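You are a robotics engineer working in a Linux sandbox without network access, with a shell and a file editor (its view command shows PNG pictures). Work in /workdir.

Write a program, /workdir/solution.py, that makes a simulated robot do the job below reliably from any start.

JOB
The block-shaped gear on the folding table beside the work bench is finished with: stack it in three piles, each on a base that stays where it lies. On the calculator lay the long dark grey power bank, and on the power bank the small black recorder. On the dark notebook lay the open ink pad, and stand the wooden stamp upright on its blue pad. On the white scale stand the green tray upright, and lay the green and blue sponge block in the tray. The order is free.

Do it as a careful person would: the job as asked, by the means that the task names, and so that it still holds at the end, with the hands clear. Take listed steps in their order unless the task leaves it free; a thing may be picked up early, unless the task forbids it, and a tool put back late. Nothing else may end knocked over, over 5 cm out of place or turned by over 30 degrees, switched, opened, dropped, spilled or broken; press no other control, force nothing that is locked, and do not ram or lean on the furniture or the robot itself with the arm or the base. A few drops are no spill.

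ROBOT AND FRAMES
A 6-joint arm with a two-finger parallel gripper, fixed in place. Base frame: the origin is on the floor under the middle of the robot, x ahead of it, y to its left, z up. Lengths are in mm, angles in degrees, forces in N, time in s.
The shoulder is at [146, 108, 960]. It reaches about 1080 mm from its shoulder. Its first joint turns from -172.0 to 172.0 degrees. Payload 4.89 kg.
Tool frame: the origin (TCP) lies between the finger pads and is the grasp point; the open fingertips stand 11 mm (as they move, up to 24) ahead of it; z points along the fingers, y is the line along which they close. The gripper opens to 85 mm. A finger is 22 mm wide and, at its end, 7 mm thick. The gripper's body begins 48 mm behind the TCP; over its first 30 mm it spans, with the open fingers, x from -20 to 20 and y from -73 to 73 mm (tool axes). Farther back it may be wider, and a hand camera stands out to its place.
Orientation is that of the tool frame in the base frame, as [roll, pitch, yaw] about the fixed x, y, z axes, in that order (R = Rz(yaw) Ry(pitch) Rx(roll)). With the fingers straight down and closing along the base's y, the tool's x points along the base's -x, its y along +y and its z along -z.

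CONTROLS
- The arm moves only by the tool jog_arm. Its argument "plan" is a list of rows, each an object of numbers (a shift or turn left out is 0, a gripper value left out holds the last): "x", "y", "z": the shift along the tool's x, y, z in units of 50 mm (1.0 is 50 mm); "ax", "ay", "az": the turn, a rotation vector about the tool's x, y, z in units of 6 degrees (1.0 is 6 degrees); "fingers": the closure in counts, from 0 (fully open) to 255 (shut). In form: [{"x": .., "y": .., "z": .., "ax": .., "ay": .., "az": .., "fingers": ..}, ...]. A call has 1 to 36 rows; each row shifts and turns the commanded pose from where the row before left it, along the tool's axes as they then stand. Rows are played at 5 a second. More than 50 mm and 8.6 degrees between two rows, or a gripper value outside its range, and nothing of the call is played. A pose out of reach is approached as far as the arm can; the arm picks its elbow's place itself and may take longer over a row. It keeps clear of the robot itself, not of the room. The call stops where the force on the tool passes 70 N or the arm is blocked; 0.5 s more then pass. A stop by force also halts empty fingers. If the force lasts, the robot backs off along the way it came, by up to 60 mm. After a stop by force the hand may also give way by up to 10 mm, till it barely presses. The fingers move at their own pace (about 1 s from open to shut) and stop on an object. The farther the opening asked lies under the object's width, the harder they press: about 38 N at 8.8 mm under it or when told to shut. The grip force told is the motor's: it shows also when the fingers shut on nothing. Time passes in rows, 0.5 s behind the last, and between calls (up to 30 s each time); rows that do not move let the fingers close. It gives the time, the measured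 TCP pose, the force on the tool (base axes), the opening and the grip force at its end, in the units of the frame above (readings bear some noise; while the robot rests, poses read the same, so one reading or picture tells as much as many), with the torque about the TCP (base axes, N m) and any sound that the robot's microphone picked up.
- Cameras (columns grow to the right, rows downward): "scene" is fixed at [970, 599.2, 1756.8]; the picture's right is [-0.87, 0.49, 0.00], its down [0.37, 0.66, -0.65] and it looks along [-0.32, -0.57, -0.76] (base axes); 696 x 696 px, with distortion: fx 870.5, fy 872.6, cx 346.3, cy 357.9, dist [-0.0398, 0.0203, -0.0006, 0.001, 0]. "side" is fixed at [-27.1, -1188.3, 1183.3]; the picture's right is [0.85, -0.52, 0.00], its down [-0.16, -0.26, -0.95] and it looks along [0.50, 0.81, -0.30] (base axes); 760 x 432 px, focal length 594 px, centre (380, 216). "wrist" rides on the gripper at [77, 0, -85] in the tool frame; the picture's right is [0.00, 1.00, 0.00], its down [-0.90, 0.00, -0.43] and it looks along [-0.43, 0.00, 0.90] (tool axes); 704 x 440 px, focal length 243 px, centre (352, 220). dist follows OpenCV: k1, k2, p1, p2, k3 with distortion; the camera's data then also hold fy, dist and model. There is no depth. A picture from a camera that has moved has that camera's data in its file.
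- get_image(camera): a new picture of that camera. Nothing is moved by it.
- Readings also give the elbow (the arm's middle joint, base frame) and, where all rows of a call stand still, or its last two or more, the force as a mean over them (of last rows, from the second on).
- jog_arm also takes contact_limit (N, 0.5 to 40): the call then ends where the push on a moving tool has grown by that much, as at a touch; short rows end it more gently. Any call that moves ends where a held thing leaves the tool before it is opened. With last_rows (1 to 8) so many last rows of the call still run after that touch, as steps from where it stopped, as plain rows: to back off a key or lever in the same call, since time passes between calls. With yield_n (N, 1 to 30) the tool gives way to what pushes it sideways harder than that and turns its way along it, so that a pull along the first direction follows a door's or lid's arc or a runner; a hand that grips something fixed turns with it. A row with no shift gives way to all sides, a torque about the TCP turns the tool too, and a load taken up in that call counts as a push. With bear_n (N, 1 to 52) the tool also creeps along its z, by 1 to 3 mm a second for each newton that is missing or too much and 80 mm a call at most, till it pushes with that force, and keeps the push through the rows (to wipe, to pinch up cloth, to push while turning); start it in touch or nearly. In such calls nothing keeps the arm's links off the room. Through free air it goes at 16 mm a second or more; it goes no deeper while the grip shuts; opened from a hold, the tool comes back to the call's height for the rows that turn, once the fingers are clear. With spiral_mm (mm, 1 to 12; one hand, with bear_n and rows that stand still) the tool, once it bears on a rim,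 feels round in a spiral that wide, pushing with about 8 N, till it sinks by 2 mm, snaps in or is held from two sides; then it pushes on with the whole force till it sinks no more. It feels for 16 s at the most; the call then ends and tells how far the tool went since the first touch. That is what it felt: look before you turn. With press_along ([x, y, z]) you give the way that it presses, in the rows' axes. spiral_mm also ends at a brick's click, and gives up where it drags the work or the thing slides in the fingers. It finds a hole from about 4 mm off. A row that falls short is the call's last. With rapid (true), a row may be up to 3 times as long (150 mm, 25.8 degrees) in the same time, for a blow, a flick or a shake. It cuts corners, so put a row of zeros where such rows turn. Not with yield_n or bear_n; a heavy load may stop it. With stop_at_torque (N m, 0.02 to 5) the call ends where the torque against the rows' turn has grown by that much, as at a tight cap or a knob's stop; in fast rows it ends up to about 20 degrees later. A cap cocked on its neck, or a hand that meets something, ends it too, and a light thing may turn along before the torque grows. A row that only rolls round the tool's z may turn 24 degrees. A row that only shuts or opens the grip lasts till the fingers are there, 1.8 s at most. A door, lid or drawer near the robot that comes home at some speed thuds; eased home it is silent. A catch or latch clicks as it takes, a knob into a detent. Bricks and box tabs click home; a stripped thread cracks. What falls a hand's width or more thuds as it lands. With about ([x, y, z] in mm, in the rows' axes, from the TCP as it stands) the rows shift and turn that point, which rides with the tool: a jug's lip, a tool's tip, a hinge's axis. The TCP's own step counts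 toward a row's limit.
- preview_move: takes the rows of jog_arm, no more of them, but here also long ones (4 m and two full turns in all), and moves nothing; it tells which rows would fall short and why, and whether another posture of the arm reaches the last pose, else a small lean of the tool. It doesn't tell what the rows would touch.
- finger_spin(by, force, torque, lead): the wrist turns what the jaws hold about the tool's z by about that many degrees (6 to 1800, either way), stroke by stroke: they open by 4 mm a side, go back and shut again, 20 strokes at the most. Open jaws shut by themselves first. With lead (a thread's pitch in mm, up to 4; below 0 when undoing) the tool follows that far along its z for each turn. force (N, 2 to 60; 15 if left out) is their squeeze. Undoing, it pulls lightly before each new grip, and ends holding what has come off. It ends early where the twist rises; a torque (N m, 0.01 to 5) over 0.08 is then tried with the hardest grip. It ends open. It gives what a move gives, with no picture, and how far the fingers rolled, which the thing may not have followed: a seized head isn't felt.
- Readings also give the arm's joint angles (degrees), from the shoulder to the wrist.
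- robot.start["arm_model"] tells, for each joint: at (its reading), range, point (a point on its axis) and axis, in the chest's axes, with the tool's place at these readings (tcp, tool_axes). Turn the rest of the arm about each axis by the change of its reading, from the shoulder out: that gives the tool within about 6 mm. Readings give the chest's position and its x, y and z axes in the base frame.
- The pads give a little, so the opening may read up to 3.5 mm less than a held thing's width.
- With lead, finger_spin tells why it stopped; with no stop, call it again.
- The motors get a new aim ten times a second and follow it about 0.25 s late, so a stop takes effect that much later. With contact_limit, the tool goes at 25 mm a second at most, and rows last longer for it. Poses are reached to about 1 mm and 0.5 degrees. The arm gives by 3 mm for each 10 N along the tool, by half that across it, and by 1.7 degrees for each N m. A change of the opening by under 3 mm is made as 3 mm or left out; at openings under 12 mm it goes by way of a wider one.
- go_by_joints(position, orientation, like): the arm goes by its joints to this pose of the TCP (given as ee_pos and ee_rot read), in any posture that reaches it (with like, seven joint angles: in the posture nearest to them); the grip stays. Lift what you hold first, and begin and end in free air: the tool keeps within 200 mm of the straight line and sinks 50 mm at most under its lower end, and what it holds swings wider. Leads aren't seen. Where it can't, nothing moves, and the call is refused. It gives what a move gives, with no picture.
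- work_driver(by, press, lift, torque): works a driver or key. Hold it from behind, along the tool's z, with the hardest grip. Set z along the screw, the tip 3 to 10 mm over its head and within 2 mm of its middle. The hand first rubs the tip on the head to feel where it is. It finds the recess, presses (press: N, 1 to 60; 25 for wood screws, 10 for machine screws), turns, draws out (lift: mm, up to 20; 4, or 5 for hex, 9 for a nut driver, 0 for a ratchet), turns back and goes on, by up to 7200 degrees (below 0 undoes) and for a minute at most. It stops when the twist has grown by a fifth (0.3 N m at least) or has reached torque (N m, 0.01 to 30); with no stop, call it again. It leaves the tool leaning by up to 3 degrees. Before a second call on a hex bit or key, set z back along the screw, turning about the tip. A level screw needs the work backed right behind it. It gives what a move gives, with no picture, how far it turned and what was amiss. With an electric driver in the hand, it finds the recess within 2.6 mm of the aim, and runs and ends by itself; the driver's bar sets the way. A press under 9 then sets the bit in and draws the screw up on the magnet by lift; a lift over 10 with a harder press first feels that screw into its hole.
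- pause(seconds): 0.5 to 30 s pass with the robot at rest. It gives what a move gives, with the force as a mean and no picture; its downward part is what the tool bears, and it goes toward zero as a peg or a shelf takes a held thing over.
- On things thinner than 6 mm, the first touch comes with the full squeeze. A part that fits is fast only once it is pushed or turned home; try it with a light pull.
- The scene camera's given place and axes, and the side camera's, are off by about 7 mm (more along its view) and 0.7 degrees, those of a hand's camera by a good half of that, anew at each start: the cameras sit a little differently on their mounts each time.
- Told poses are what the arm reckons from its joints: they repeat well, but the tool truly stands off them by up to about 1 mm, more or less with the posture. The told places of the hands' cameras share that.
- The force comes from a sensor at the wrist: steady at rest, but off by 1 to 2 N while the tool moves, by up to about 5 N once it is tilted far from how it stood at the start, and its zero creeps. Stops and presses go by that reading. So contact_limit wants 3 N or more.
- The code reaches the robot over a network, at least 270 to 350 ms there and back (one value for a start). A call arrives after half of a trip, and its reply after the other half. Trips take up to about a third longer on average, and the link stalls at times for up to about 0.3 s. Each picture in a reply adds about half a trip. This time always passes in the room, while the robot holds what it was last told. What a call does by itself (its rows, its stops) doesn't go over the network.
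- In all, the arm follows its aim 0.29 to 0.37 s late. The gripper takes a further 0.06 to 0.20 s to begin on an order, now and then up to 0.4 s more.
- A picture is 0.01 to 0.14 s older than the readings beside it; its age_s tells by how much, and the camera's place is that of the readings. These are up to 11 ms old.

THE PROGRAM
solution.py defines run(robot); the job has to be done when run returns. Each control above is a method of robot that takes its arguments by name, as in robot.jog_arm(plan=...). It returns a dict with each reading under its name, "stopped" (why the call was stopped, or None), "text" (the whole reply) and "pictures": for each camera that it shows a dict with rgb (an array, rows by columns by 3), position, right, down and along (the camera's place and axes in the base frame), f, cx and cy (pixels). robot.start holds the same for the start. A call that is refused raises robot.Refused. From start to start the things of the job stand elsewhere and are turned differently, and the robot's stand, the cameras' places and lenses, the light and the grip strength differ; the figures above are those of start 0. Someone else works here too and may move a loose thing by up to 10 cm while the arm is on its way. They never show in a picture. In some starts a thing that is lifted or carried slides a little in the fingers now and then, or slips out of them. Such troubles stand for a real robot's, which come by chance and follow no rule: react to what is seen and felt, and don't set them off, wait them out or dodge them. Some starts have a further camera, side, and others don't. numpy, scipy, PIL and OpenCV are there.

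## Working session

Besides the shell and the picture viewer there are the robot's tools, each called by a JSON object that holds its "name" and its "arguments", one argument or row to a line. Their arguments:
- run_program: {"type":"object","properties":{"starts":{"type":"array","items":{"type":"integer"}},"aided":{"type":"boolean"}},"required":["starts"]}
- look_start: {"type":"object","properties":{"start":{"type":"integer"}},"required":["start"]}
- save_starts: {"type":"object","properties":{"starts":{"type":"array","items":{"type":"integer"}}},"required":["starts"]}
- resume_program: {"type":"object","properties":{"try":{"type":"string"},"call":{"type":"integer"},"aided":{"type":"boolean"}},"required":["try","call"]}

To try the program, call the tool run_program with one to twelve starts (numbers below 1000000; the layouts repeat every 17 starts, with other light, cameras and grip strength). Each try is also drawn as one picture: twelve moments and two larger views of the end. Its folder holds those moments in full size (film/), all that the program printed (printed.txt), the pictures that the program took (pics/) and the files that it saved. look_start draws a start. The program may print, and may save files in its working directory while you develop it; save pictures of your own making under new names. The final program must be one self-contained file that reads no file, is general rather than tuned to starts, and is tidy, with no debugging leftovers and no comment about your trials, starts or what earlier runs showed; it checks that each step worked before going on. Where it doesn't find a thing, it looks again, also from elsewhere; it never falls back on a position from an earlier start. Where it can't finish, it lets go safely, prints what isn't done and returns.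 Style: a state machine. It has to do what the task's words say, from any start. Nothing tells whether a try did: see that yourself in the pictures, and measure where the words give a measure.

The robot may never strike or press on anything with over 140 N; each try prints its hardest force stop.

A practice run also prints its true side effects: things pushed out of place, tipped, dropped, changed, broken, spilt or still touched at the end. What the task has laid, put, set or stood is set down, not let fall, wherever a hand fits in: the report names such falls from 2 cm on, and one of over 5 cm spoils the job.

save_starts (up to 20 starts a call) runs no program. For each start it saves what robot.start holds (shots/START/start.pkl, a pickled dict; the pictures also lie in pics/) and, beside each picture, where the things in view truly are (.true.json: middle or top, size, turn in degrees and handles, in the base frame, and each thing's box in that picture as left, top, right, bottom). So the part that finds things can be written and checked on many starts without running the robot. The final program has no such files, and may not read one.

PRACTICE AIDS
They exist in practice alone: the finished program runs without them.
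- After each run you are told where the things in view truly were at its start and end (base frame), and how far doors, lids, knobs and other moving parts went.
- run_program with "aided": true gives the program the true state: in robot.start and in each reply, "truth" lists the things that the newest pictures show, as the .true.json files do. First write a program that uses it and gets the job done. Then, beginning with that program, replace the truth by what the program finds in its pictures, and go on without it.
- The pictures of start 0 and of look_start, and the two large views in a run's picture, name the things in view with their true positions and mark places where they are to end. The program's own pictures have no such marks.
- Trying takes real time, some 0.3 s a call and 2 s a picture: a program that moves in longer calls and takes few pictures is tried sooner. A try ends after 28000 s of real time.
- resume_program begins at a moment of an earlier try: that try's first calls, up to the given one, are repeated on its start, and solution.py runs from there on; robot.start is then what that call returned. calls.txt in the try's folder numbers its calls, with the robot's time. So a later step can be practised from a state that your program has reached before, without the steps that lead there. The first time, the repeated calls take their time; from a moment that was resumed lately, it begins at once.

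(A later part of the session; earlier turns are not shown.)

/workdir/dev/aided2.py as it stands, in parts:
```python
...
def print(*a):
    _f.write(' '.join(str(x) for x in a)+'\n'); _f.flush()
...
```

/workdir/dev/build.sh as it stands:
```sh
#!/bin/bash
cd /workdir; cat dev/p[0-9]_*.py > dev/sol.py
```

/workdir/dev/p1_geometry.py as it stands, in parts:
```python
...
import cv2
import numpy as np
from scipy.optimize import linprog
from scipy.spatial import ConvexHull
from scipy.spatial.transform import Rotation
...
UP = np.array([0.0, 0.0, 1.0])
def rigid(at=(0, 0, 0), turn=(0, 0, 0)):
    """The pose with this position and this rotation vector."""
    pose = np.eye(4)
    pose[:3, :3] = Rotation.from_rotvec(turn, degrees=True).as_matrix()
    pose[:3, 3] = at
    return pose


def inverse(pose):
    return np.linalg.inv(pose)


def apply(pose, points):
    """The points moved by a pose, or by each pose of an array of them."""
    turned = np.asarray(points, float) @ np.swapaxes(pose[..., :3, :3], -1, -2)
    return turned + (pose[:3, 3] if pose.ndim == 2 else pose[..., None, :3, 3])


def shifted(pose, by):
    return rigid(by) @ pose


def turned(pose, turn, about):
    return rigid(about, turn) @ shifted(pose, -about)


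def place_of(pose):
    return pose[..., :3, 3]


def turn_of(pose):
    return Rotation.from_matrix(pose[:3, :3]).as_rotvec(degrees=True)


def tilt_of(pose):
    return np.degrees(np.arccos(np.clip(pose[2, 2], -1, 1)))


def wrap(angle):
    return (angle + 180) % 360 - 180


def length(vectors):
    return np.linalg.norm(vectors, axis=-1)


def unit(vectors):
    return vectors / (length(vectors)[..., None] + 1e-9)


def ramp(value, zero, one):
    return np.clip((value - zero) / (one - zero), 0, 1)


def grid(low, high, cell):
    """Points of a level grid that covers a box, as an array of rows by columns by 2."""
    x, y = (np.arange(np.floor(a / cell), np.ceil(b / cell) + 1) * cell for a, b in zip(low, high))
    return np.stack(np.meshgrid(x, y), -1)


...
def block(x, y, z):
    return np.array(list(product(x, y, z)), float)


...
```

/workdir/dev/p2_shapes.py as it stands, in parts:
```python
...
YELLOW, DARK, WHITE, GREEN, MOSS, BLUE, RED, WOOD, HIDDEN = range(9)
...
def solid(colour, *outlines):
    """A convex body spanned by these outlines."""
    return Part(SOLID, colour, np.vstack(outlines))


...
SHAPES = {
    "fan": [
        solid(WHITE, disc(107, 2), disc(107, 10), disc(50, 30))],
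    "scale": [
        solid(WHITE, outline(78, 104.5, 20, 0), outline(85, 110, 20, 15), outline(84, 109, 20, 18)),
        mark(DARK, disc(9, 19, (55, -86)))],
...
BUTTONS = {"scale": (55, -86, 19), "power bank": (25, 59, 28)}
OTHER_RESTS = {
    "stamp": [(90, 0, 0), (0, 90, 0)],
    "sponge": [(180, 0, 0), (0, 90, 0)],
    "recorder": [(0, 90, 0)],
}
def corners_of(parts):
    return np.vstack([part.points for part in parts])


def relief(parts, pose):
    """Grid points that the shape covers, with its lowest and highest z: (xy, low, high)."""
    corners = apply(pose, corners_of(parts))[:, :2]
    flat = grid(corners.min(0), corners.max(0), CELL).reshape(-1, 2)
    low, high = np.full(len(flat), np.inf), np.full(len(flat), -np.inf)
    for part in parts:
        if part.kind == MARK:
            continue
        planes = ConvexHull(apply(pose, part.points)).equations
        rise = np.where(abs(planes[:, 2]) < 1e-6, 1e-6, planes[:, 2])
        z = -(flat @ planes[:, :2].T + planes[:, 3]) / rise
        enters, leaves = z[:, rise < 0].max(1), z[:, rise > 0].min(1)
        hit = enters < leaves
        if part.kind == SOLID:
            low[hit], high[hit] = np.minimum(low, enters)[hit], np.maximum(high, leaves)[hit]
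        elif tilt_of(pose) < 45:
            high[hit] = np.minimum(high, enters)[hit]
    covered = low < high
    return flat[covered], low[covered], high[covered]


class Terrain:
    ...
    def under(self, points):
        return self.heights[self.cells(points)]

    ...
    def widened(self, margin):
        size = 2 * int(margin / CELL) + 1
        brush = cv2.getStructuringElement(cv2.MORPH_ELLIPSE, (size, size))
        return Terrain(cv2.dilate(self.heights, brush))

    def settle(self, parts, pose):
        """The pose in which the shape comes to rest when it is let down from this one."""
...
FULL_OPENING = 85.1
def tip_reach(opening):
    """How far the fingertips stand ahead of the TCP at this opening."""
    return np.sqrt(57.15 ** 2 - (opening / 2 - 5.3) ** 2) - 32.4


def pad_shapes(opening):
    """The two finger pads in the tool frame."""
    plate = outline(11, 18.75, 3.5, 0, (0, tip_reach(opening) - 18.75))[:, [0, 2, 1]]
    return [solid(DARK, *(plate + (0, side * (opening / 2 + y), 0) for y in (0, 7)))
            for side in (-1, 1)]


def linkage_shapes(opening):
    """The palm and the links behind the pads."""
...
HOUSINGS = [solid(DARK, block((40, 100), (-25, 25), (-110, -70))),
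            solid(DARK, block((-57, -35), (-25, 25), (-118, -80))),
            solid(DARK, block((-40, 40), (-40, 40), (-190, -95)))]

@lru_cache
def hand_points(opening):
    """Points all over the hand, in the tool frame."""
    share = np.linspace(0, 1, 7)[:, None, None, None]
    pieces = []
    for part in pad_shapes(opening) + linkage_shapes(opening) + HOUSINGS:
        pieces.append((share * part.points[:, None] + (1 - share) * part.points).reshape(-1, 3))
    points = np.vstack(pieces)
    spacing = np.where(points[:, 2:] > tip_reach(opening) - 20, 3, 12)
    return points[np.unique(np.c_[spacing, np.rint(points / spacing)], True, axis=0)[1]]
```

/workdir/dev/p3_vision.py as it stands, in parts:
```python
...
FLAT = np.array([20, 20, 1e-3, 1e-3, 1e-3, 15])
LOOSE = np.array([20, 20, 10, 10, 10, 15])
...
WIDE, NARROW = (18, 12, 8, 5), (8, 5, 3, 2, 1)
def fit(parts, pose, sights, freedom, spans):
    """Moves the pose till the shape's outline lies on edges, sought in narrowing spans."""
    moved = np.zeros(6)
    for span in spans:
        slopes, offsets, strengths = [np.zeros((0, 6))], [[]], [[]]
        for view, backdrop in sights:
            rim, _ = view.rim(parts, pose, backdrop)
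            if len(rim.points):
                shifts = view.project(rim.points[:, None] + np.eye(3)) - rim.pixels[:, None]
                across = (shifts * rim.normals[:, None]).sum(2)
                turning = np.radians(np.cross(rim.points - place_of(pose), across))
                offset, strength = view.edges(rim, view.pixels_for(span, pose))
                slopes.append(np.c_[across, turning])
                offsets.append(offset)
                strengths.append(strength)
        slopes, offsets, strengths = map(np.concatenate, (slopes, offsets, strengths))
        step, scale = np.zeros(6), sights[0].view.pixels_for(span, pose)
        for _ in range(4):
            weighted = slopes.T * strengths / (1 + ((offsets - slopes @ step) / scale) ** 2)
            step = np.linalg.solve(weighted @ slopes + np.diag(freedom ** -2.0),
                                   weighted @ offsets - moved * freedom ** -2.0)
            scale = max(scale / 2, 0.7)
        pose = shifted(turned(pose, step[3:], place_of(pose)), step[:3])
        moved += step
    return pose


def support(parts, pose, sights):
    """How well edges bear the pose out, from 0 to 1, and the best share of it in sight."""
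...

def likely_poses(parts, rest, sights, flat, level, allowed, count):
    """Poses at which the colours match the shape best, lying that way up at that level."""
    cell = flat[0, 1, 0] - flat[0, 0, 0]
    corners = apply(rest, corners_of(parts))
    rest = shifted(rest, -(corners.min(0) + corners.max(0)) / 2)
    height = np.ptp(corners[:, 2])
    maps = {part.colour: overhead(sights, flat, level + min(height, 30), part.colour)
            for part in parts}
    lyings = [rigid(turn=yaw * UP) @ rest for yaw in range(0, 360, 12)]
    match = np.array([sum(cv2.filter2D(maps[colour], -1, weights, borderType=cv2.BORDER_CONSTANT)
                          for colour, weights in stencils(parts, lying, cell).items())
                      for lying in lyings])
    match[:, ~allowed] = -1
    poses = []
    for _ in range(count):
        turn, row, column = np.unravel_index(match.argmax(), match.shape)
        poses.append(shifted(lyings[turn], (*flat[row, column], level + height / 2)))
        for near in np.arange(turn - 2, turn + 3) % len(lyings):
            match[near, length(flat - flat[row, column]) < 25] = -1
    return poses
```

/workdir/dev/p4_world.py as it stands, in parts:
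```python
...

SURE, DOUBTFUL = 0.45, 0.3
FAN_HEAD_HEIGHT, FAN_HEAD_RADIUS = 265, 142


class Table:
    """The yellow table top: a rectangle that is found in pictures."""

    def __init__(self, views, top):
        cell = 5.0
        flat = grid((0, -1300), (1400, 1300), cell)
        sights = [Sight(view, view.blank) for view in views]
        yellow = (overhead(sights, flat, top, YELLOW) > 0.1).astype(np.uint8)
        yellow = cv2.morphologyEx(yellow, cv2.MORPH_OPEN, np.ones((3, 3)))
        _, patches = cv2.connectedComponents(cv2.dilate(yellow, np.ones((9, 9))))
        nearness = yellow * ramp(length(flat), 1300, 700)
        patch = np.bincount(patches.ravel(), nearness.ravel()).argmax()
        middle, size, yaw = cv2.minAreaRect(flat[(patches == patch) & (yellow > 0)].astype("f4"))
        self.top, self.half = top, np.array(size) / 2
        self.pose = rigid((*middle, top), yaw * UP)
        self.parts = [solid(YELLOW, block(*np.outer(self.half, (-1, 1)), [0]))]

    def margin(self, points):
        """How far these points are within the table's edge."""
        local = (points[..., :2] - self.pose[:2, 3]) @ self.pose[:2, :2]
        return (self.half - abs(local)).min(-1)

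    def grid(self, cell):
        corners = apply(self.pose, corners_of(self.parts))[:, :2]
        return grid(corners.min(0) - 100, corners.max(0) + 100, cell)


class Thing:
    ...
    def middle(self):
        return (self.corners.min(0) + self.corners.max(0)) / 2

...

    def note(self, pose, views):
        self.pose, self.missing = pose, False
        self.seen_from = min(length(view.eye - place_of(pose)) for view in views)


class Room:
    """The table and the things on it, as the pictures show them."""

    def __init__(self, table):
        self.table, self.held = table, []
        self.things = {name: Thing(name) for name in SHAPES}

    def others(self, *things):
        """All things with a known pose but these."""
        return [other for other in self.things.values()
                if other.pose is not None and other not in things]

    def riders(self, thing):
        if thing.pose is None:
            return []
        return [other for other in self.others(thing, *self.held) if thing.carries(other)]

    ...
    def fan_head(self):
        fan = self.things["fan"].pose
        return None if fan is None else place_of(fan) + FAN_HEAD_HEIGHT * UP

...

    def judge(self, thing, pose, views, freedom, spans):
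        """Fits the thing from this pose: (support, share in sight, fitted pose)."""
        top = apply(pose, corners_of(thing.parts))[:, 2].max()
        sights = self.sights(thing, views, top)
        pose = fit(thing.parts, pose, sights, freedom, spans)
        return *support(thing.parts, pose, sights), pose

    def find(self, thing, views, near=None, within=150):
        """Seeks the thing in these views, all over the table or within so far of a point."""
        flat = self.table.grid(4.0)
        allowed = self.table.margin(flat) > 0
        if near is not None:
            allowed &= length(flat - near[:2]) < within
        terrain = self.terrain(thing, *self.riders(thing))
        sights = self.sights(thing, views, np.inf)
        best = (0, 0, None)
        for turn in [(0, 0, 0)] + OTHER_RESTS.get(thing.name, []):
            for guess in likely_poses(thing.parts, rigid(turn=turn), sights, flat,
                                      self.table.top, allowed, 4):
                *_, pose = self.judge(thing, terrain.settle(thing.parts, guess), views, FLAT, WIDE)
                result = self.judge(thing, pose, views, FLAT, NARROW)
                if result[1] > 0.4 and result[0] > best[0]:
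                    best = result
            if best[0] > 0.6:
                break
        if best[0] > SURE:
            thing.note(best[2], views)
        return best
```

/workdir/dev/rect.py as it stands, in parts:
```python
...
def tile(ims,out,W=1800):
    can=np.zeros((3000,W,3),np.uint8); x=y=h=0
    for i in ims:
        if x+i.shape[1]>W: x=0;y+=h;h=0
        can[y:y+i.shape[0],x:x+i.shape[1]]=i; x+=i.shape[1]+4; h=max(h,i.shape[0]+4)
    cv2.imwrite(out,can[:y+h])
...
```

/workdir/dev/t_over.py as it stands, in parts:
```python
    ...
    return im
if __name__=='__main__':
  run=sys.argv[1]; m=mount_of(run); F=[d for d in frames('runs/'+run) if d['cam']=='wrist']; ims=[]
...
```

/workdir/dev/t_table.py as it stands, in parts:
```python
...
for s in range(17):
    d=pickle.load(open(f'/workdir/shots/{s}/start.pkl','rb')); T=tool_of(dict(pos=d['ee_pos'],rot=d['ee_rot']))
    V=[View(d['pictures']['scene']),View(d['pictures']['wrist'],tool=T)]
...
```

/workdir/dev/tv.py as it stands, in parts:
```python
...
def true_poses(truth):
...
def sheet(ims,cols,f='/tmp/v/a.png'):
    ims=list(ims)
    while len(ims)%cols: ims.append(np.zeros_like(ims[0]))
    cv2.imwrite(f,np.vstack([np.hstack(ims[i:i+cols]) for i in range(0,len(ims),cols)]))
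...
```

```bash
cd /workdir && python - <<'E'
s=open('dev/p2_shapes.py').read()
a=s.index('@lru_cache\ndef hand_points')
s=s[:a]+'''@lru_cache
def hand_points(opening, spacing):
    """Points all over the hand in the tool frame, densest at the fingers' ends."""
    pads, links = pad_shapes(opening), linkage_shapes(opening)
    fingers = cloud(pads + links, spacing / 4)
    return np.vstack([fingers[fingers[:, 2] > tip_reach(opening) - 20],
                      cloud(pads + links + HOUSINGS, spacing)])


'''
s=s.replace('''def relief(parts, pose):''','''def cloud(parts, spacing):
    """Points throughout the shape, about that far apart."""
    share = np.linspace(0, 1, 7)[:, None, None, None]
    points = np.vstack([(share * part.points[:, None] + (1 - share) * part.points).reshape(-1, 3)
                        for part in parts])
    return points[np.unique(np.rint(points / spacing), return_index=True, axis=0)[1]]


def relief(parts, pose):''')
open('dev/p2_shapes.py','w').write(s)

s=open('dev/p4_world.py').read()
s=s.replace("SURE, DOUBTFUL = 0.45, 0.3","CERTAIN, LIKELY, UNLIKELY = 0.55, 0.36, 0.25")
a=s.index('    def note(self, pose, views)'); b=s.index('class Room')
s=s[:a].rstrip()+'\n\n\n'+s[b:]
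a=s.index('    def judge(self')
s=s[:a]+'''    def judge(self, thing, pose, views, freedom, spans):
        """Fits the thing to the views, beginning at this pose."""
        sights = self.sights(thing, views, apply(pose, corners_of(thing.parts))[:, 2].max())
        pose = fit(thing.parts, pose, sights, freedom, spans)
        return Finding(*support(thing.parts, pose, sights), pose)

    def note(self, thing, pose, views):
        """Takes the pose as the thing's; if it has moved, its riders have gone with it."""
        if thing.pose is not None and length(place_of(pose) - place_of(thing.pose)) > 12:
            for rider in self.riders(thing):
                rider.pose, rider.seen_from = pose @ inverse(thing.pose) @ rider.pose, np.inf
        thing.pose, thing.missing = pose, False
        thing.seen_from = min(length(view.eye - thing.middle) for view in views)

    def candidates(self, thing, views, near):
        """Rough poses for the thing, for each way up that it can lie."""
        flat = self.table.grid(4.0)
        allowed = self.table.margin(flat) > 0
        if near:
            allowed &= length(flat - thing.middle[:2]) < 150
        sights = self.sights(thing, views, np.inf)
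        for turn in [(0, 0, 0)] + OTHER_RESTS.get(thing.name, []):
            yield likely_poses(thing.parts, rigid(turn=turn), sights, flat, self.table.top, allowed)

    def find(self, thing, views, near):
        """Seeks the thing near its last place or all over the table; tells how sure it is."""
        terrain = self.terrain(thing, *self.riders(thing))

        def at_rest(pose):
            for spans in (WIDE, NARROW):
                finding = self.judge(thing, terrain.settle(thing.parts, pose), views, FLAT, spans)
                pose = finding.pose
            return finding

        findings = [at_rest(thing.pose)] if near else []
        for poses in self.candidates(thing, views, near):
            findings += map(at_rest, poses)
            if max(map(merit, findings)) > CERTAIN:
                break
        findings.sort(key=merit, reverse=True)
        best = findings[0]
        if near and len(views) > 1 and (best.support < CERTAIN or tilt_of(best.pose) > 5):
            for start in findings[:3]:
                leaning = self.judge(thing, start.pose, views, LOOSE, WIDE + NARROW)
                best = max(best, leaning._replace(support=leaning.support - 0.04), key=merit)
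        if merit(best) > LIKELY:
            self.note(thing, best.pose, views)
        return merit(best)

    def update(self, view, focus=None):
        """Checks each thing that the view shows well, and the one in focus in any case."""
        for thing in sorted(self.others(*self.held), key=lambda thing: -thing.middle[2]):
            sightline = view.eye - thing.middle
            in_view = length(sightline) < 420 and unit(sightline)[2] > 0.72
            if thing.missing or not (in_view or thing is focus):
                continue
            before = self.judge(thing, thing.pose, [view], FLAT, ())
            if before.share < 0.45 and thing is not focus:
                continue
            after = self.judge(thing, thing.pose, [view], FLAT, NARROW)
            clearer = after.share > 0.7 and length(sightline) < thing.seen_from
            if after.support > LIKELY:
                if thing is focus or clearer or after.support > before.support + 0.25:
                    self.note(thing, after.pose, [view])
            elif thing is focus or after.support < UNLIKELY and not self.riders(thing):
                thing.missing = True


'''
s=s.replace('''class Table:''','''Finding = namedtuple("Finding", "support share pose")


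def merit(finding):
    return finding.support * ramp(finding.share, 0.2, 0.5)


class Table:''').replace("FAN_HEAD_RADIUS = 265, 142\n\n\nFinding","FAN_HEAD_RADIUS = 265, 142\n\nFinding")
open('dev/p4_world.py','w').write(s)
s=open('dev/p3_vision.py').read()
s=s.replace("level, allowed, count):","level, allowed):").replace("for _ in range(count):","for _ in range(4):")
open('dev/p3_vision.py','w').write(s)
E
cat > dev/p5_arm.py <<'E'
# ---------------------------------------------------------------- the arm

DOWN = rigid(turn=(0, 180, 0))
CAMERA_ON_TOOL = np.array([77.0, 0.0, -85.0])

Posture = namedtuple("Posture", "heading reach roll bend wrist")


def tool_poses(coordinates):
    """Tool poses from rows of x, y, z, yaw and the lean about x and y."""
    rows = np.reshape(coordinates, (-1, 6))
    yaw = Rotation.from_rotvec(rows[:, 3:4] * UP, degrees=True)
    lean = Rotation.from_rotvec(np.c_[rows[:, 4:], np.zeros(len(rows))], degrees=True)
    poses = np.tile(np.eye(4), (len(rows), 1, 1))
    poses[:, :3, :3], poses[:, :3, 3] = (lean * yaw).as_matrix() @ DOWN[:3, :3], rows[:, :3]
    return poses.reshape(*np.shape(coordinates)[:-1], 4, 4)


def between(start, goal, step):
    """Poses from start to goal in a straight line, at most a step or 7 degrees apart."""
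    shift, turn = place_of(goal) - place_of(start), turn_of(goal @ inverse(start))
    count = int(max(length(shift) / step, length(turn) / 7)) + 1
    return [shifted(turned(start, turn * share, place_of(start)), shift * share)
            for share in np.arange(1, count + 1) / count]


class Arm:
    """Moves the robot and keeps its latest readings."""

    def __init__(self, robot):
        self.robot, self.reading = robot, robot.start
        self.shoulder = np.add(robot.start["chest position"], robot.start["arm_model"]["point"][0])

    @property
    def tool(self):
        turn = Rotation.from_euler("xyz", self.reading["ee_rot"], degrees=True)
        return rigid(self.reading["ee_pos"], turn.as_rotvec(degrees=True))

    @property
    def opening(self):
        return min(self.reading["width"], FULL_OPENING)

    def posture(self, tools):
        """How the arm stands for these tool poses, with points along its wrist."""
        axis = tools[..., :3, 2]
        centre = place_of(tools) - 242 * axis
        out = centre - self.shoulder
        heading = (np.arctan2(out[..., 1], out[..., 0])
                   - np.arcsin(np.minimum(134 / length(out[..., :2]), 1)))
        left = np.stack([-np.sin(heading), np.cos(heading), 0 * heading], -1)
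        link = unit(np.cross(left, axis))
        joint = centre + 100 * link
        roll = np.arctan2((link * tools[..., :3, 1]).sum(-1), (link * tools[..., :3, 0]).sum(-1))
        wrist = [centre + 60 * axis, centre, centre - 50 * axis]
        wrist += [joint - offset * left for offset in (0, 65, 127, 160)]
        return Posture(np.degrees(heading), length(joint - 134 * left - self.shoulder),
                       np.degrees(roll), abs((axis * left).sum(-1)), np.stack(wrist, -2))

    def coordinates(self, tool):
        """The inverse of tool_poses, with the yaw that the last joint reaches."""
        sine = np.cross(-UP, tool[:3, 2])
        lean = unit(sine) * np.degrees(np.arctan2(length(sine), -tool[2, 2]))
        yaw = turn_of(rigid(turn=-lean) @ tool @ DOWN)[2]
        heading = self.posture(tool).heading
        return np.array([*place_of(tool), heading + wrap(yaw - heading), *lean[:2]])

    def play(self, poses, opening=None, **options):
        """Moves through these poses, one a row; tells whether nothing stopped the arm."""
        rows = []
        for before, after in zip([self.tool, *poses], poses):
            step = inverse(before) @ after
            values = np.r_[place_of(step) / 50, turn_of(step) / 6].tolist()
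            rows.append(dict(zip(("x", "y", "z", "ax", "ay", "az"), values)))
        if opening is not None:
            rows[0]["fingers"] = self.closure(opening)
        for first in range(0, len(rows), 36):
            self.reading = self.robot.jog_arm(plan=rows[first:first + 36], **options)
            if self.reading["stopped"]:
                return False
        return True

    def move(self, *goals, step, **options):
        """Moves in straight lines through these poses, a step a row."""
        legs = zip([self.tool, *goals], goals)
        return self.play([pose for leg in legs for pose in between(*leg, step)], **options)

    @staticmethod
    def closure(opening):
        return int(np.clip(round(255 * (1 - opening / FULL_OPENING)), 0, 255))

    def set_opening(self, opening):
        self.reading = self.robot.jog_arm(plan=[{"fingers": self.closure(opening)}])

    def picture(self):
        return self.robot.get_image(camera="wrist")["pictures"]["wrist"]


E
cat > dev/p6_plan.py <<'E'
# ---------------------------------------------------------------- the job

# A grip closes along the thing's y, turned by one of the yaws. The pads hold at (out, height),
# depth behind their tips and slanted like the faces they hold. The tool may lean about the
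# closing line, slide along the pads and be drawn back. squeeze is the opening asked to hold.
Grip = namedtuple("Grip", "yaws out height depth slant width squeeze openings leans slides backs")

GRIPS = {
    "power bank": [Grip([90], 0, 17, 11, 0, 78, 68, [85], [0, 15, 30], [0, 15], [0, 4, 8])],
    "recorder": [Grip([90], 0, 18, 11, 0, 60, 50, [76, 69], [0, 15, 30], [0, 15], [0, 4, 9])],
    "sponge": [Grip([90], 0, 20, 8, 0, 52, 46, [77, 69], [0, 15, 30], [0, 12], [0, 4, 7])],
    "ink pad": [Grip([0], -35.5, 11, 5, 0, 72.5, 62, [85, 81], [0], [0, 12, 24], [0])],
    "stamp": [Grip(range(0, 180, 30), 0, 55, 17, 0, 28, 18, [52, 40], [0, 20, 45, 60, 70], [0],
                   [0, 4, 8])],
    "tray": [Grip([0, 180], 51, 24, 11, -10, 3, 0, [26, 16], [0, 15], [0, 20], [0, 5]),
             Grip([90, 270], 66, 24, 11, -10, 3, 0, [26, 16], [0, 15], [0, 15], [0, 5])],
}

# The thing goes onto the seat, a pose on its base, at one of the offsets, and is to lie
# within the area, given by its half sizes.
Step = namedtuple("Step", "thing base seat area offsets")

STEPS = [
    Step("power bank", "calculator", rigid((0, 0, 15.7), (3.1, 0, 0)), (55, 102), [(0, 0)]),
    Step("recorder", "power bank", rigid((0, -12, 28)), (44, 65), [(0, 0)]),
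    Step("sponge", "tray", rigid((0, 0, 4)), (66, 50), [(-9, 0), (9, 0)]),
    Step("ink pad", "notebook", rigid((2.5, 0, 12)), (85, 112),
         list(product((0, -14, 14), (0, -14, 14, -28, 28)))),
    Step("stamp", "ink pad", rigid((0, -36, 14)), (49, 30.5), [(0, 0), (-14, 0), (14, 0)]),
    Step("tray", "scale", rigid((0, 18, 18)), (88, 88), [(0, 0)]),
]


def slack(step, on_seat):
    """How far within the area the thing stays at this pose, given from the seat."""
    corners = apply(on_seat, corners_of(SHAPES[step.thing]))
    return (step.area - abs(corners[:, :2])).min()


# ---------------------------------------------------------------- planning

BLOCKED = 1e3

# A hold is the tool's pose in the thing's frame; a stance is where the fingers close or open.
Hold = namedtuple("Hold", "grip pose")
Stance = namedtuple("Stance", "tool opening")


def cheapest(options, complete):
    """The best of (cost, option) pairs, once complete has added its (cost, result) to each."""
    best = BLOCKED, None
    for cost, option in sorted(options, key=lambda pair: pair[0]):
        if cost >= best[0]:
            break
        more, result = complete(option)
        if cost + more < best[0]:
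            best = cost + more, result
    return best


def holds_of(name):
    """All ways to hold a thing, as (cost, hold) pairs."""
    def both_ways(values):
        return sorted({sign * value for value in values for sign in (1, -1)})

    for grip in GRIPS[name]:
        for yaw, lean, slide, back, flip in product(
                grip.yaws, both_ways(grip.leans), both_ways(grip.slides), grip.backs, (0, 180)):
            ahead = grip.depth - tip_reach(grip.width) - back
            pose = (rigid(turn=yaw * UP) @ rigid((slide, grip.out, grip.height), (grip.slant, 0, 0))
                    @ DOWN @ rigid(turn=(0, lean, 0)) @ rigid((0, 0, ahead), flip * UP))
            yield 0.5 * abs(slide) + 2 * back, Hold(grip, pose)


def way_out(tool):
    """The most upward direction in which the pads slide off what is between them."""
    return unit(UP - tool[2, 1] * tool[:3, 1])


class Planner:
    """Chooses holds, viewpoints and routes that keep clear of the things and of the fan."""

    def __init__(self, arm, room):
        self.arm, self.room = arm, room

    def strain(self, tools):
        """The cost of these tool poses for the arm's reach, its joints and the fan's head."""
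        posture = self.arm.posture(tools)
        cost = (30 * ramp(posture.reach, 760, 810) ** 2 + 12 * ramp(abs(posture.roll), 80, 160)
                + 40 * (1 + tools[..., 2, 2]) ** 0.5)
        low = posture.wrist[..., 2].min(-1) < self.room.table.top + 100
        blocked = (posture.reach > 810) | (abs(posture.roll) > 160) | (posture.bend > 0.95) | low
        head = self.room.fan_head()
        if head is not None:
            gap = np.minimum(length(posture.wrist - head).min(-1) - 45,
                             length(apply(tools, corners_of(HOUSINGS)) - head).min(-1))
            cost += 40 * ramp(gap - FAN_HEAD_RADIUS, 45, -10) ** 2
            blocked |= gap - FAN_HEAD_RADIUS < -10
        return cost + BLOCKED * blocked

    def turning(self, start, goals):
        """The cost of rolling the tool from one pose to others."""
        return 0.03 * abs(self.arm.posture(goals).roll - self.arm.posture(start).roll)

    def stance(self, tool, grip, terrains):
        """The best opening with which to close or open at this pose: (cost, stance)."""
        def crowding(opening):
            points = apply(tool, hand_points(opening, 12))
            return sum(cost for cost, terrain in terrains if terrain.gap(points) < 2)

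        aside = self.room.table.margin(self.arm.posture(tool).wrist[1]) < -100
        if aside or abs(tool[2, 1]) > 0.7:
            return BLOCKED, None
        closed = crowding(grip.width)
        return cheapest([(4 * rank, opening) for rank, opening in enumerate(grip.openings)],
                        lambda opening: (max(closed, crowding(opening)), Stance(tool, opening)))

    def surroundings(self, thing):
        """The terrain round a thing at three margins, each with the cost of touching it."""
        terrain = self.room.terrain(thing, *([] if thing in self.room.held else []))
        return [(BLOCKED, terrain), (25, terrain.widened(2)), (8, terrain.widened(6))]

    def seats(self, step):
        """Poses for the thing on its base, as (cost, pose) pairs."""
        seat = self.room.things[step.base].pose @ step.seat
        goals = []
        for yaw, offset in product(range(0, 360, 15), step.offsets):
            on_seat = rigid((*offset, 0), yaw * UP)
            if slack(step, on_seat) > 5:
                askew = 15 * abs(np.sin(np.radians(2 * yaw)))
                goals.append((askew + 0.3 * length(offset) + max(0, 18 - slack(step, on_seat)),
                              seat @ on_seat))
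        return goals

    def free_places(self, thing):
        """Poses for the thing on the bare table near where it is, as (cost, pose) pairs."""
        table, terrain = self.room.table, self.room.terrain(thing).widened(10)
        spots = table.grid(25.0).reshape(-1, 2)
        spots = spots[np.argsort(length(spots - thing.middle[:2]))[:500]]
        points, goals = cloud(thing.parts, 12), []
        for rank, turn in enumerate([(0, 0, 0)] + OTHER_RESTS.get(thing.name, [])[:1]):
            for yaw in range(0, 360, 20):
                lying = rigid(turn=yaw * UP) @ rigid(turn=turn)
                turned_points = apply(lying, points)
                covered = spots[:, None] + turned_points[:, :2]
                free = ((terrain.under(covered).max(1) <= table.top)
                        & (table.margin(covered).min(1) > 20))
                z = table.top - turned_points[:, 2].min()
                goals += [(150 * rank + 0.1 * length(spot - thing.middle[:2]),
                           shifted(lying, (*spot, z))) for spot in spots[free][:24:4]]
        return goals

    def putting(self, hold, start, goals, terrains):
        """The best of the goals for a thing held so: (cost, stance)."""
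        if not goals:
            return BLOCKED, None
        tools = np.array([pose for _, pose in goals]) @ hold.pose
        costs = [cost for cost, _ in goals] + self.strain(tools) + self.turning(start, tools)
        return cheapest(zip(costs, tools), lambda tool: self.stance(tool, hold.grip, terrains))

    def taking(self, thing, goals, failed):
        """The best hold that also serves for one of the goals, with its stance, or None."""
        terrains = self.surroundings(thing)
        cleared = self.surroundings(thing, *self.room.riders(thing))
        costs, holds = zip(*holds_of(thing.name))
        tools = thing.pose @ np.array([hold.pose for hold in holds])
        costs = costs + self.strain(tools) + self.turning(self.arm.tool, tools)
        for tool in failed:
            costs += 20 * (length(tools[:, :3] - tool[:3]).max(-1) < 6)

        def complete(hold):
            cost, stance = self.stance(thing.pose @ hold.pose, hold.grip, terrains)
            if stance is not None:
                cost += self.putting(hold, stance.tool, goals, cleared)[0]
            return cost, (hold, stance)

        return cheapest(zip(costs, holds), complete)[1]

    def viewpoint(self, target, distance, earlier=()):
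        """A tool pose that shows the target from that far, not from near earlier eyes."""
        ahead = CAMERA_ON_TOOL + distance * unit(np.array([-0.2, 0, 1]))
        tools = np.array([rigid(target, yaw * UP) @ DOWN @ rigid(turn=lean) @ rigid(-ahead)
                          for yaw in range(0, 360, 15)
                          for lean in product((0, -15, 15), (0, -15, 15, 30), [0])])
        eyes = apply(tools, [CAMERA_ON_TOOL])[:, 0]
        costs = (self.strain(tools) + 2 * self.turning(self.arm.tool, tools)
                 + 60 * (1 - unit(eyes - target)[:, 2]))
        for eye in earlier:
            costs += 40 * ramp(length(eyes - eye), 130, 30)
        return tools[costs.argmin()]

    def route(self, goal, opening, clearance=None):
        """Tool poses to the goal; with a load, to above it, and no higher than the clearance."""
        room, start = self.room, self.arm.tool
        terrain = room.terrain().widened(8)
        hand = hand_points(round(opening), 18)
        load = [apply(inverse(start) @ thing.pose, cloud(thing.parts, 14)) for thing in room.held]

        def lifted(coordinates):
            rise = 20 * (not load) + 8 - terrain.gap(apply(tool_poses(coordinates), hand))
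            if load:
                below = terrain.gap(apply(tool_poses(coordinates), load[0]))
                rise = np.maximum(rise, clearance - below)
            return coordinates + np.eye(6)[2] * np.maximum(rise, -np.inf if load else 0)[..., None]

        ends = self.arm.coordinates(start), self.arm.coordinates(goal)
        change = ends[1] - ends[0]
        line = np.linspace(*ends, int(max(length(change[:2]) / 20, length(change[3:]) / 7)) + 2)
        bearing = np.arctan2(change[1], change[0])
        across = np.array([-np.sin(bearing), np.cos(bearing), 0, 0, 0, 0])
        offsets = np.arange(-21, 22) * 12.0
        tools = tool_poses(lifted(line[:, None] + offsets[:, None] * across))
        costs = 1 + 0.3 * self.strain(tools)
        if load:
            costs += self.hazard(apply(tools, load[0]), terrain)
        chosen = offsets[cheapest_line(costs, offsets, length(change[:2]) / (len(line) - 1))]
        for _ in range(2):
            chosen[1:-1] = (chosen[:-2] + 2 * chosen[1:-1] + chosen[2:]) / 4
        path = line + chosen[:, None] * across
        path = lifted(np.insert(path, range(1, len(path)), (path[:-1] + path[1:]) / 2, 0))
        if load:
            path[:, 2] = sliding_window_view(np.pad(path[:, 2], 1, "edge"), 3).max(1)
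        return list(tool_poses(path)) + ([] if load else [goal])

    def hazard(self, points, terrain):
        """The cost of a load slipping out here: onto an edge, a button or off the table."""
        beneath, table = terrain.under(points), self.room.table
        cost = (0.3 * beneath.std(-1) + 0.05 * (beneath.max(-1) - table.top)
                + 40 * ramp(table.margin(points.mean(-2)), 60, -20) ** 2)
        for thing in self.room.others(*self.room.held):
            if thing.name in BUTTONS:
                button = apply(thing.pose, BUTTONS[thing.name])
                cost += 4 * (length(points[..., :2] - button[:2]).min(-1) < 20)
        return cost


def cheapest_line(costs, offsets, spacing):
    """The cheapest choice of an offset at each station, from the middle one to the middle one."""
    jumps = abs(offsets[:, None] - offsets)
    ways = np.where(jumps <= 36, np.hypot(max(spacing, 10), jumps), np.inf)
    totals, origins = np.where(offsets == 0, 0, np.inf), []
    for before, after in zip(costs, costs[1:]):
        options = totals + ways * (before + after[:, None])
        totals = options.min(1)
        origins.append(options.argmin(1))
    line = [len(offsets) // 2]
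    for origin in reversed(origins):
        line.append(origin[line[-1]])
    return line[::-1]


E
python - <<'E'
s=open('/workdir/dev/p6_plan.py').read()
s=s.replace('''    def surroundings(self, thing):
        """The terrain round a thing at three margins, each with the cost of touching it."""
        terrain = self.room.terrain(thing, *([] if thing in self.room.held else []))
''','''    def surroundings(self, *without):
        """The terrain at three margins, each with the cost of touching it."""
        terrain = self.room.terrain(*without)
''')
open('/workdir/dev/p6_plan.py','w').write(s)
s=open('/workdir/dev/p1_geometry.py').read()
s=s.replace("import numpy as np\n","import numpy as np\nfrom numpy.lib.stride_tricks import sliding_window_view\n")
open('/workdir/dev/p1_geometry.py','w').write(s)
E
dev/build.sh
cat > dev/t_plan.py <<'E'
from tv import *
import time
class R_: pass
def world(s):
    d=pickle.load(open(f'/workdir/shots/{s}/start.pkl','rb')); TP={}
    for f in glob.glob(f'/workdir/shots/{s}/pics/*.true.json'): TP.update(true_poses(json.load(open(f))['things']))
    r=R_(); r.start=d; arm=Arm(r); t=Table.__new__(Table); t.top=700; t.half=np.array([275,530.]); t.pose=rigid([*TP['tray'][0][:2,3]+49,700],(0,0,6)); t.parts=[solid(YELLOW, block(*np.outer(t.half, (-1, 1)), [0]))]
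    room=Room(t); TP['fan']=(rigid([*TP['tray'][0][:2,3]+(192,78),700]),0)
    for n,(P,_) in TP.items(): P=P.copy(); P[2,3]=700; room.things[n].pose=P; room.things[n].missing=False
    return arm,room,Planner(arm,room)
def put(arm,T): arm.reading=dict(ee_pos=T[:3,3],ee_rot=Rotation.from_matrix(T[:3,:3]).as_euler('xyz',degrees=True),width=85)
def gap(pl,T):
    p=pl.arm.posture(T); h=pl.room.fan_head(); return int(min(length(p.wrist-h).min()-45,length(apply(T,corners_of(HOUSINGS))-h).min())-142)
def topview(room):
    H=room.terrain().heights; im=cv2.applyColorMap(np.clip((H-700)*3+40,0,255).astype(np.uint8),cv2.COLORMAP_BONE)
    cv2.polylines(im,[np.int32([((apply(room.table.pose,corners_of(room.table.parts))[[0,1,3,2],1::-1])+1400)/2])],True,(0,255,255)); return im
if __name__=='__main__':
  ims=[]
  for s in map(int,sys.argv[1:]):
    arm,room,pl=world(s); out=[]; t0=time.time(); im=topview(room)
    for k,st in enumerate(STEPS):
        th=room.things[st.thing]; goals=pl.seats(st); r=pl.taking(th,goals,[])
        if r is None: out.append(st.thing+' NONE'); continue
        hold,stn=r; c1=pl.stance(stn.tool,hold.grip,pl.surroundings(th))[0]; room.held=[th]+room.riders(th); put(arm,stn.tool); ters=pl.surroundings()
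        c,g=pl.putting(hold,stn.tool,goals,ters); c2=pl.stance(g.tool,hold.grip,ters)[0]
        path=pl.route(g.tool,hold.grip.width,25); P=np.array(path)@inverse(hold.pose)
        cv2.polylines(im,[np.int32((P[:,1::-1,3]+1400)/2)],False,[(0,0,255),(0,255,0),(255,0,0),(255,0,255),(0,165,255),(255,255,0)][k])
        out.append(f'{st.thing[:5]} c{c1:.0f}/{c2:.0f} t{180-tilt_of(stn.tool):.0f} r{arm.posture(g.tool).reach:.0f} g{min(gap(pl,stn.tool),gap(pl,g.tool))}/{min(gap(pl,T) for T in path)} z{P[:,2,3].max()-700:.0f}')
        D=g.tool@inverse(stn.tool)
        for h in room.held: h.pose=D@h.pose
        room.held=[]; put(arm,g.tool)
    print(s,' | '.join(out),round(time.time()-t0,1))
    ims.append(cv2.addWeighted(im,.7,topview(room),.3,0)[900:1290,280:900])
  sheet(ims[:6],3)
E
python dev/t_plan.py $(seq 0 16)
```

```text
0 power c0/0 t0 r526 g39/35 z57 | recor c0/0 t0 r531 g29/30 z69 | spong c0/12 t0 r598 g21/18 z60 | ink p c0/0 t0 r740 g29/-128 z55 | stamp c0/0 t0 r743 g38/-50 z100 | tray c4/0 t18 r513 g54/43 z56 2.4
1 power c0/0 t0 r570 g39/35 z50 | recor c0/0 t0 r574 g29/30 z68 | spong c0/12 t0 r625 g21/18 z60 | ink p c0/0 t0 r763 g28/-133 z55 | stamp c0/0 t0 r766 g38/-62 z99 | tray c4/0 t18 r580 g54/43 z56 1.9
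2 power c0/0 t0 r577 g39/35 z44 | recor c0/0 t0 r581 g29/30 z69 | spong c0/12 t0 r644 g21/17 z60 | ink p c0/0 t0 r750 g25/-150 z55 | stamp c0/0 t0 r752 g34/-62 z98 | tray c4/0 t18 r560 g54/43 z56 1.9
3 power c0/0 t0 r537 g39/35 z43 | recor c0/0 t0 r543 g29/30 z68 | spong c0/12 t0 r622 g21/18 z60 | ink p c0/0 t0 r733 g38/-133 z55 | stamp c0/0 t20 r654 g85/87 z53 | tray c4/0 t18 r495 g54/43 z56 1.9
4 power c0/0 t15 r495 g79/77 z53 | recor c0/0 t15 r498 g79/81 z70 | spong c0/12 t0 r598 g21/18 z60 | ink p c0/0 t0 r704 g20/-152 z55 | stamp c0/0 t0 r707 g30/-32 z101 | tray c4/0 t18 r513 g54/43 z66 2.0
5 power c0/0 t0 r526 g39/35 z44 | recor c0/0 t0 r527 g39/39 z70 | spong c0/12 t0 r598 g21/-19 z60 | ink pad NONE | stamp c0/0 t0 r702 g282/286 z39 | tray c4/0 t18 r513 g54/43 z56 1.8
6 power c0/0 t0 r577 g39/35 z44 | recor c0/0 t0 r581 g29/-62 z68 | spong c0/12 t0 r644 g21/18 z60 | ink p c0/0 t0 r750 g25/-152 z60 | stamp c0/0 t0 r752 g34/-28 z100 | tray c4/0 t18 r560 g54/43 z56 2.0
7 power c0/0 t0 r577 g39/35 z58 | recor c0/0 t0 r581 g29/30 z68 | spong c0/4 t0 r644 g20/18 z60 | ink p c0/0 t0 r758 g24/-146 z55 | stamp c0/0 t0 r761 g33/-42 z100 | tray c4/0 t18 r560 g54/43 z56 2.0
8 power c0/0 t0 r587 g39/35 z43 | recor c0/0 t0 r593 g29/30 z68 | spong c0/12 t0 r667 g21/18 z60 | ink pad NONE | stamp c0/0 t20 r640 g190/152 z42 | tray c4/0 t18 r544 g54/43 z56 1.9
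9 power c0/0 t0 r538 g39/35 z50 | recor c0/0 t0 r544 g29/30 z68 | spong c0/12 t0 r622 g21/18 z60 | ink p c0/0 t0 r734 g38/-128 z60 | stamp c0/0 t0 r737 g48/-47 z100 | tray c4/0 t18 r495 g54/43 z56 2.1
10 power c0/0 t0 r496 g65/62 z45 | recor c0/0 t0 r500 g60/61 z71 | spong c0/4 t0 r598 g20/18 z60 | ink p c0/0 t0 r754 g31/-138 z53 | stamp c0/0 t0 r757 g40/-35 z96 | tray c37/0 t10 r529 g102/91 z103 2.0
11 power c0/0 t0 r621 g39/34 z64 | recor c0/0 t0 r624 g29/30 z68 | spong c0/12 t0 r673 g21/18 z60 | ink p c0/0 t0 r779 g33/-156 z55 | stamp c0/0 t0 r781 g42/-4 z100 | tray c4/0 t18 r626 g54/43 z56 2.0
12 power c0/0 t0 r577 g39/35 z43 | recor c0/0 t0 r581 g29/-71 z68 | spong c0/12 t0 r644 g21/18 z60 | ink p c0/0 t0 r750 g25/-145 z52 | stamp c0/0 t0 r752 g34/-57 z99 | tray c4/0 t18 r560 g54/43 z56 2.0
13 power c0/0 t0 r621 g39/34 z64 | recor c0/0 t0 r622 g39/39 z70 | spong c0/12 t0 r673 g21/18 z60 | ink p c0/0 t0 r779 g33/-155 z55 | stamp c0/0 t0 r781 g42/-30 z99 | tray c4/0 t18 r627 g54/43 z56 1.9
14 power c0/0 t0 r587 g39/35 z44 | recor c0/0 t0 r593 g29/30 z69 | spong c0/12 t0 r667 g21/18 z60 | ink pad NONE | stamp c0/0 t20 r733 g203/133 z41 | tray c4/0 t18 r544 g54/43 z56 2.0
15 power c0/0 t0 r570 g39/35 z58 | recor c0/0 t0 r574 g29/30 z69 | spong c12/12 t0 r625 g21/18 z60 | ink p c0/0 t0 r772 g13/-139 z55 | stamp c0/0 t0 r775 g23/-41 z100 | tray c4/0 t18 r580 g54/43 z56 2.1
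16 power c0/0 t15 r569 g63/60 z44 | recor c0/0 t15 r569 g55/48 z72 | spong c0/12 t0 r644 g21/18 z60 | ink p c0/0 t0 r750 g25/-148 z55 | stamp c0/0 t0 r752 g34/7 z101 | tray c4/0 t18 r560 g54/43 z56 2.0/workdir/dev/sol.py:932: RuntimeWarning: invalid value encountered in sqrt
  + 40 * (1 + tools[..., 2, 2]) ** 0.5)
```

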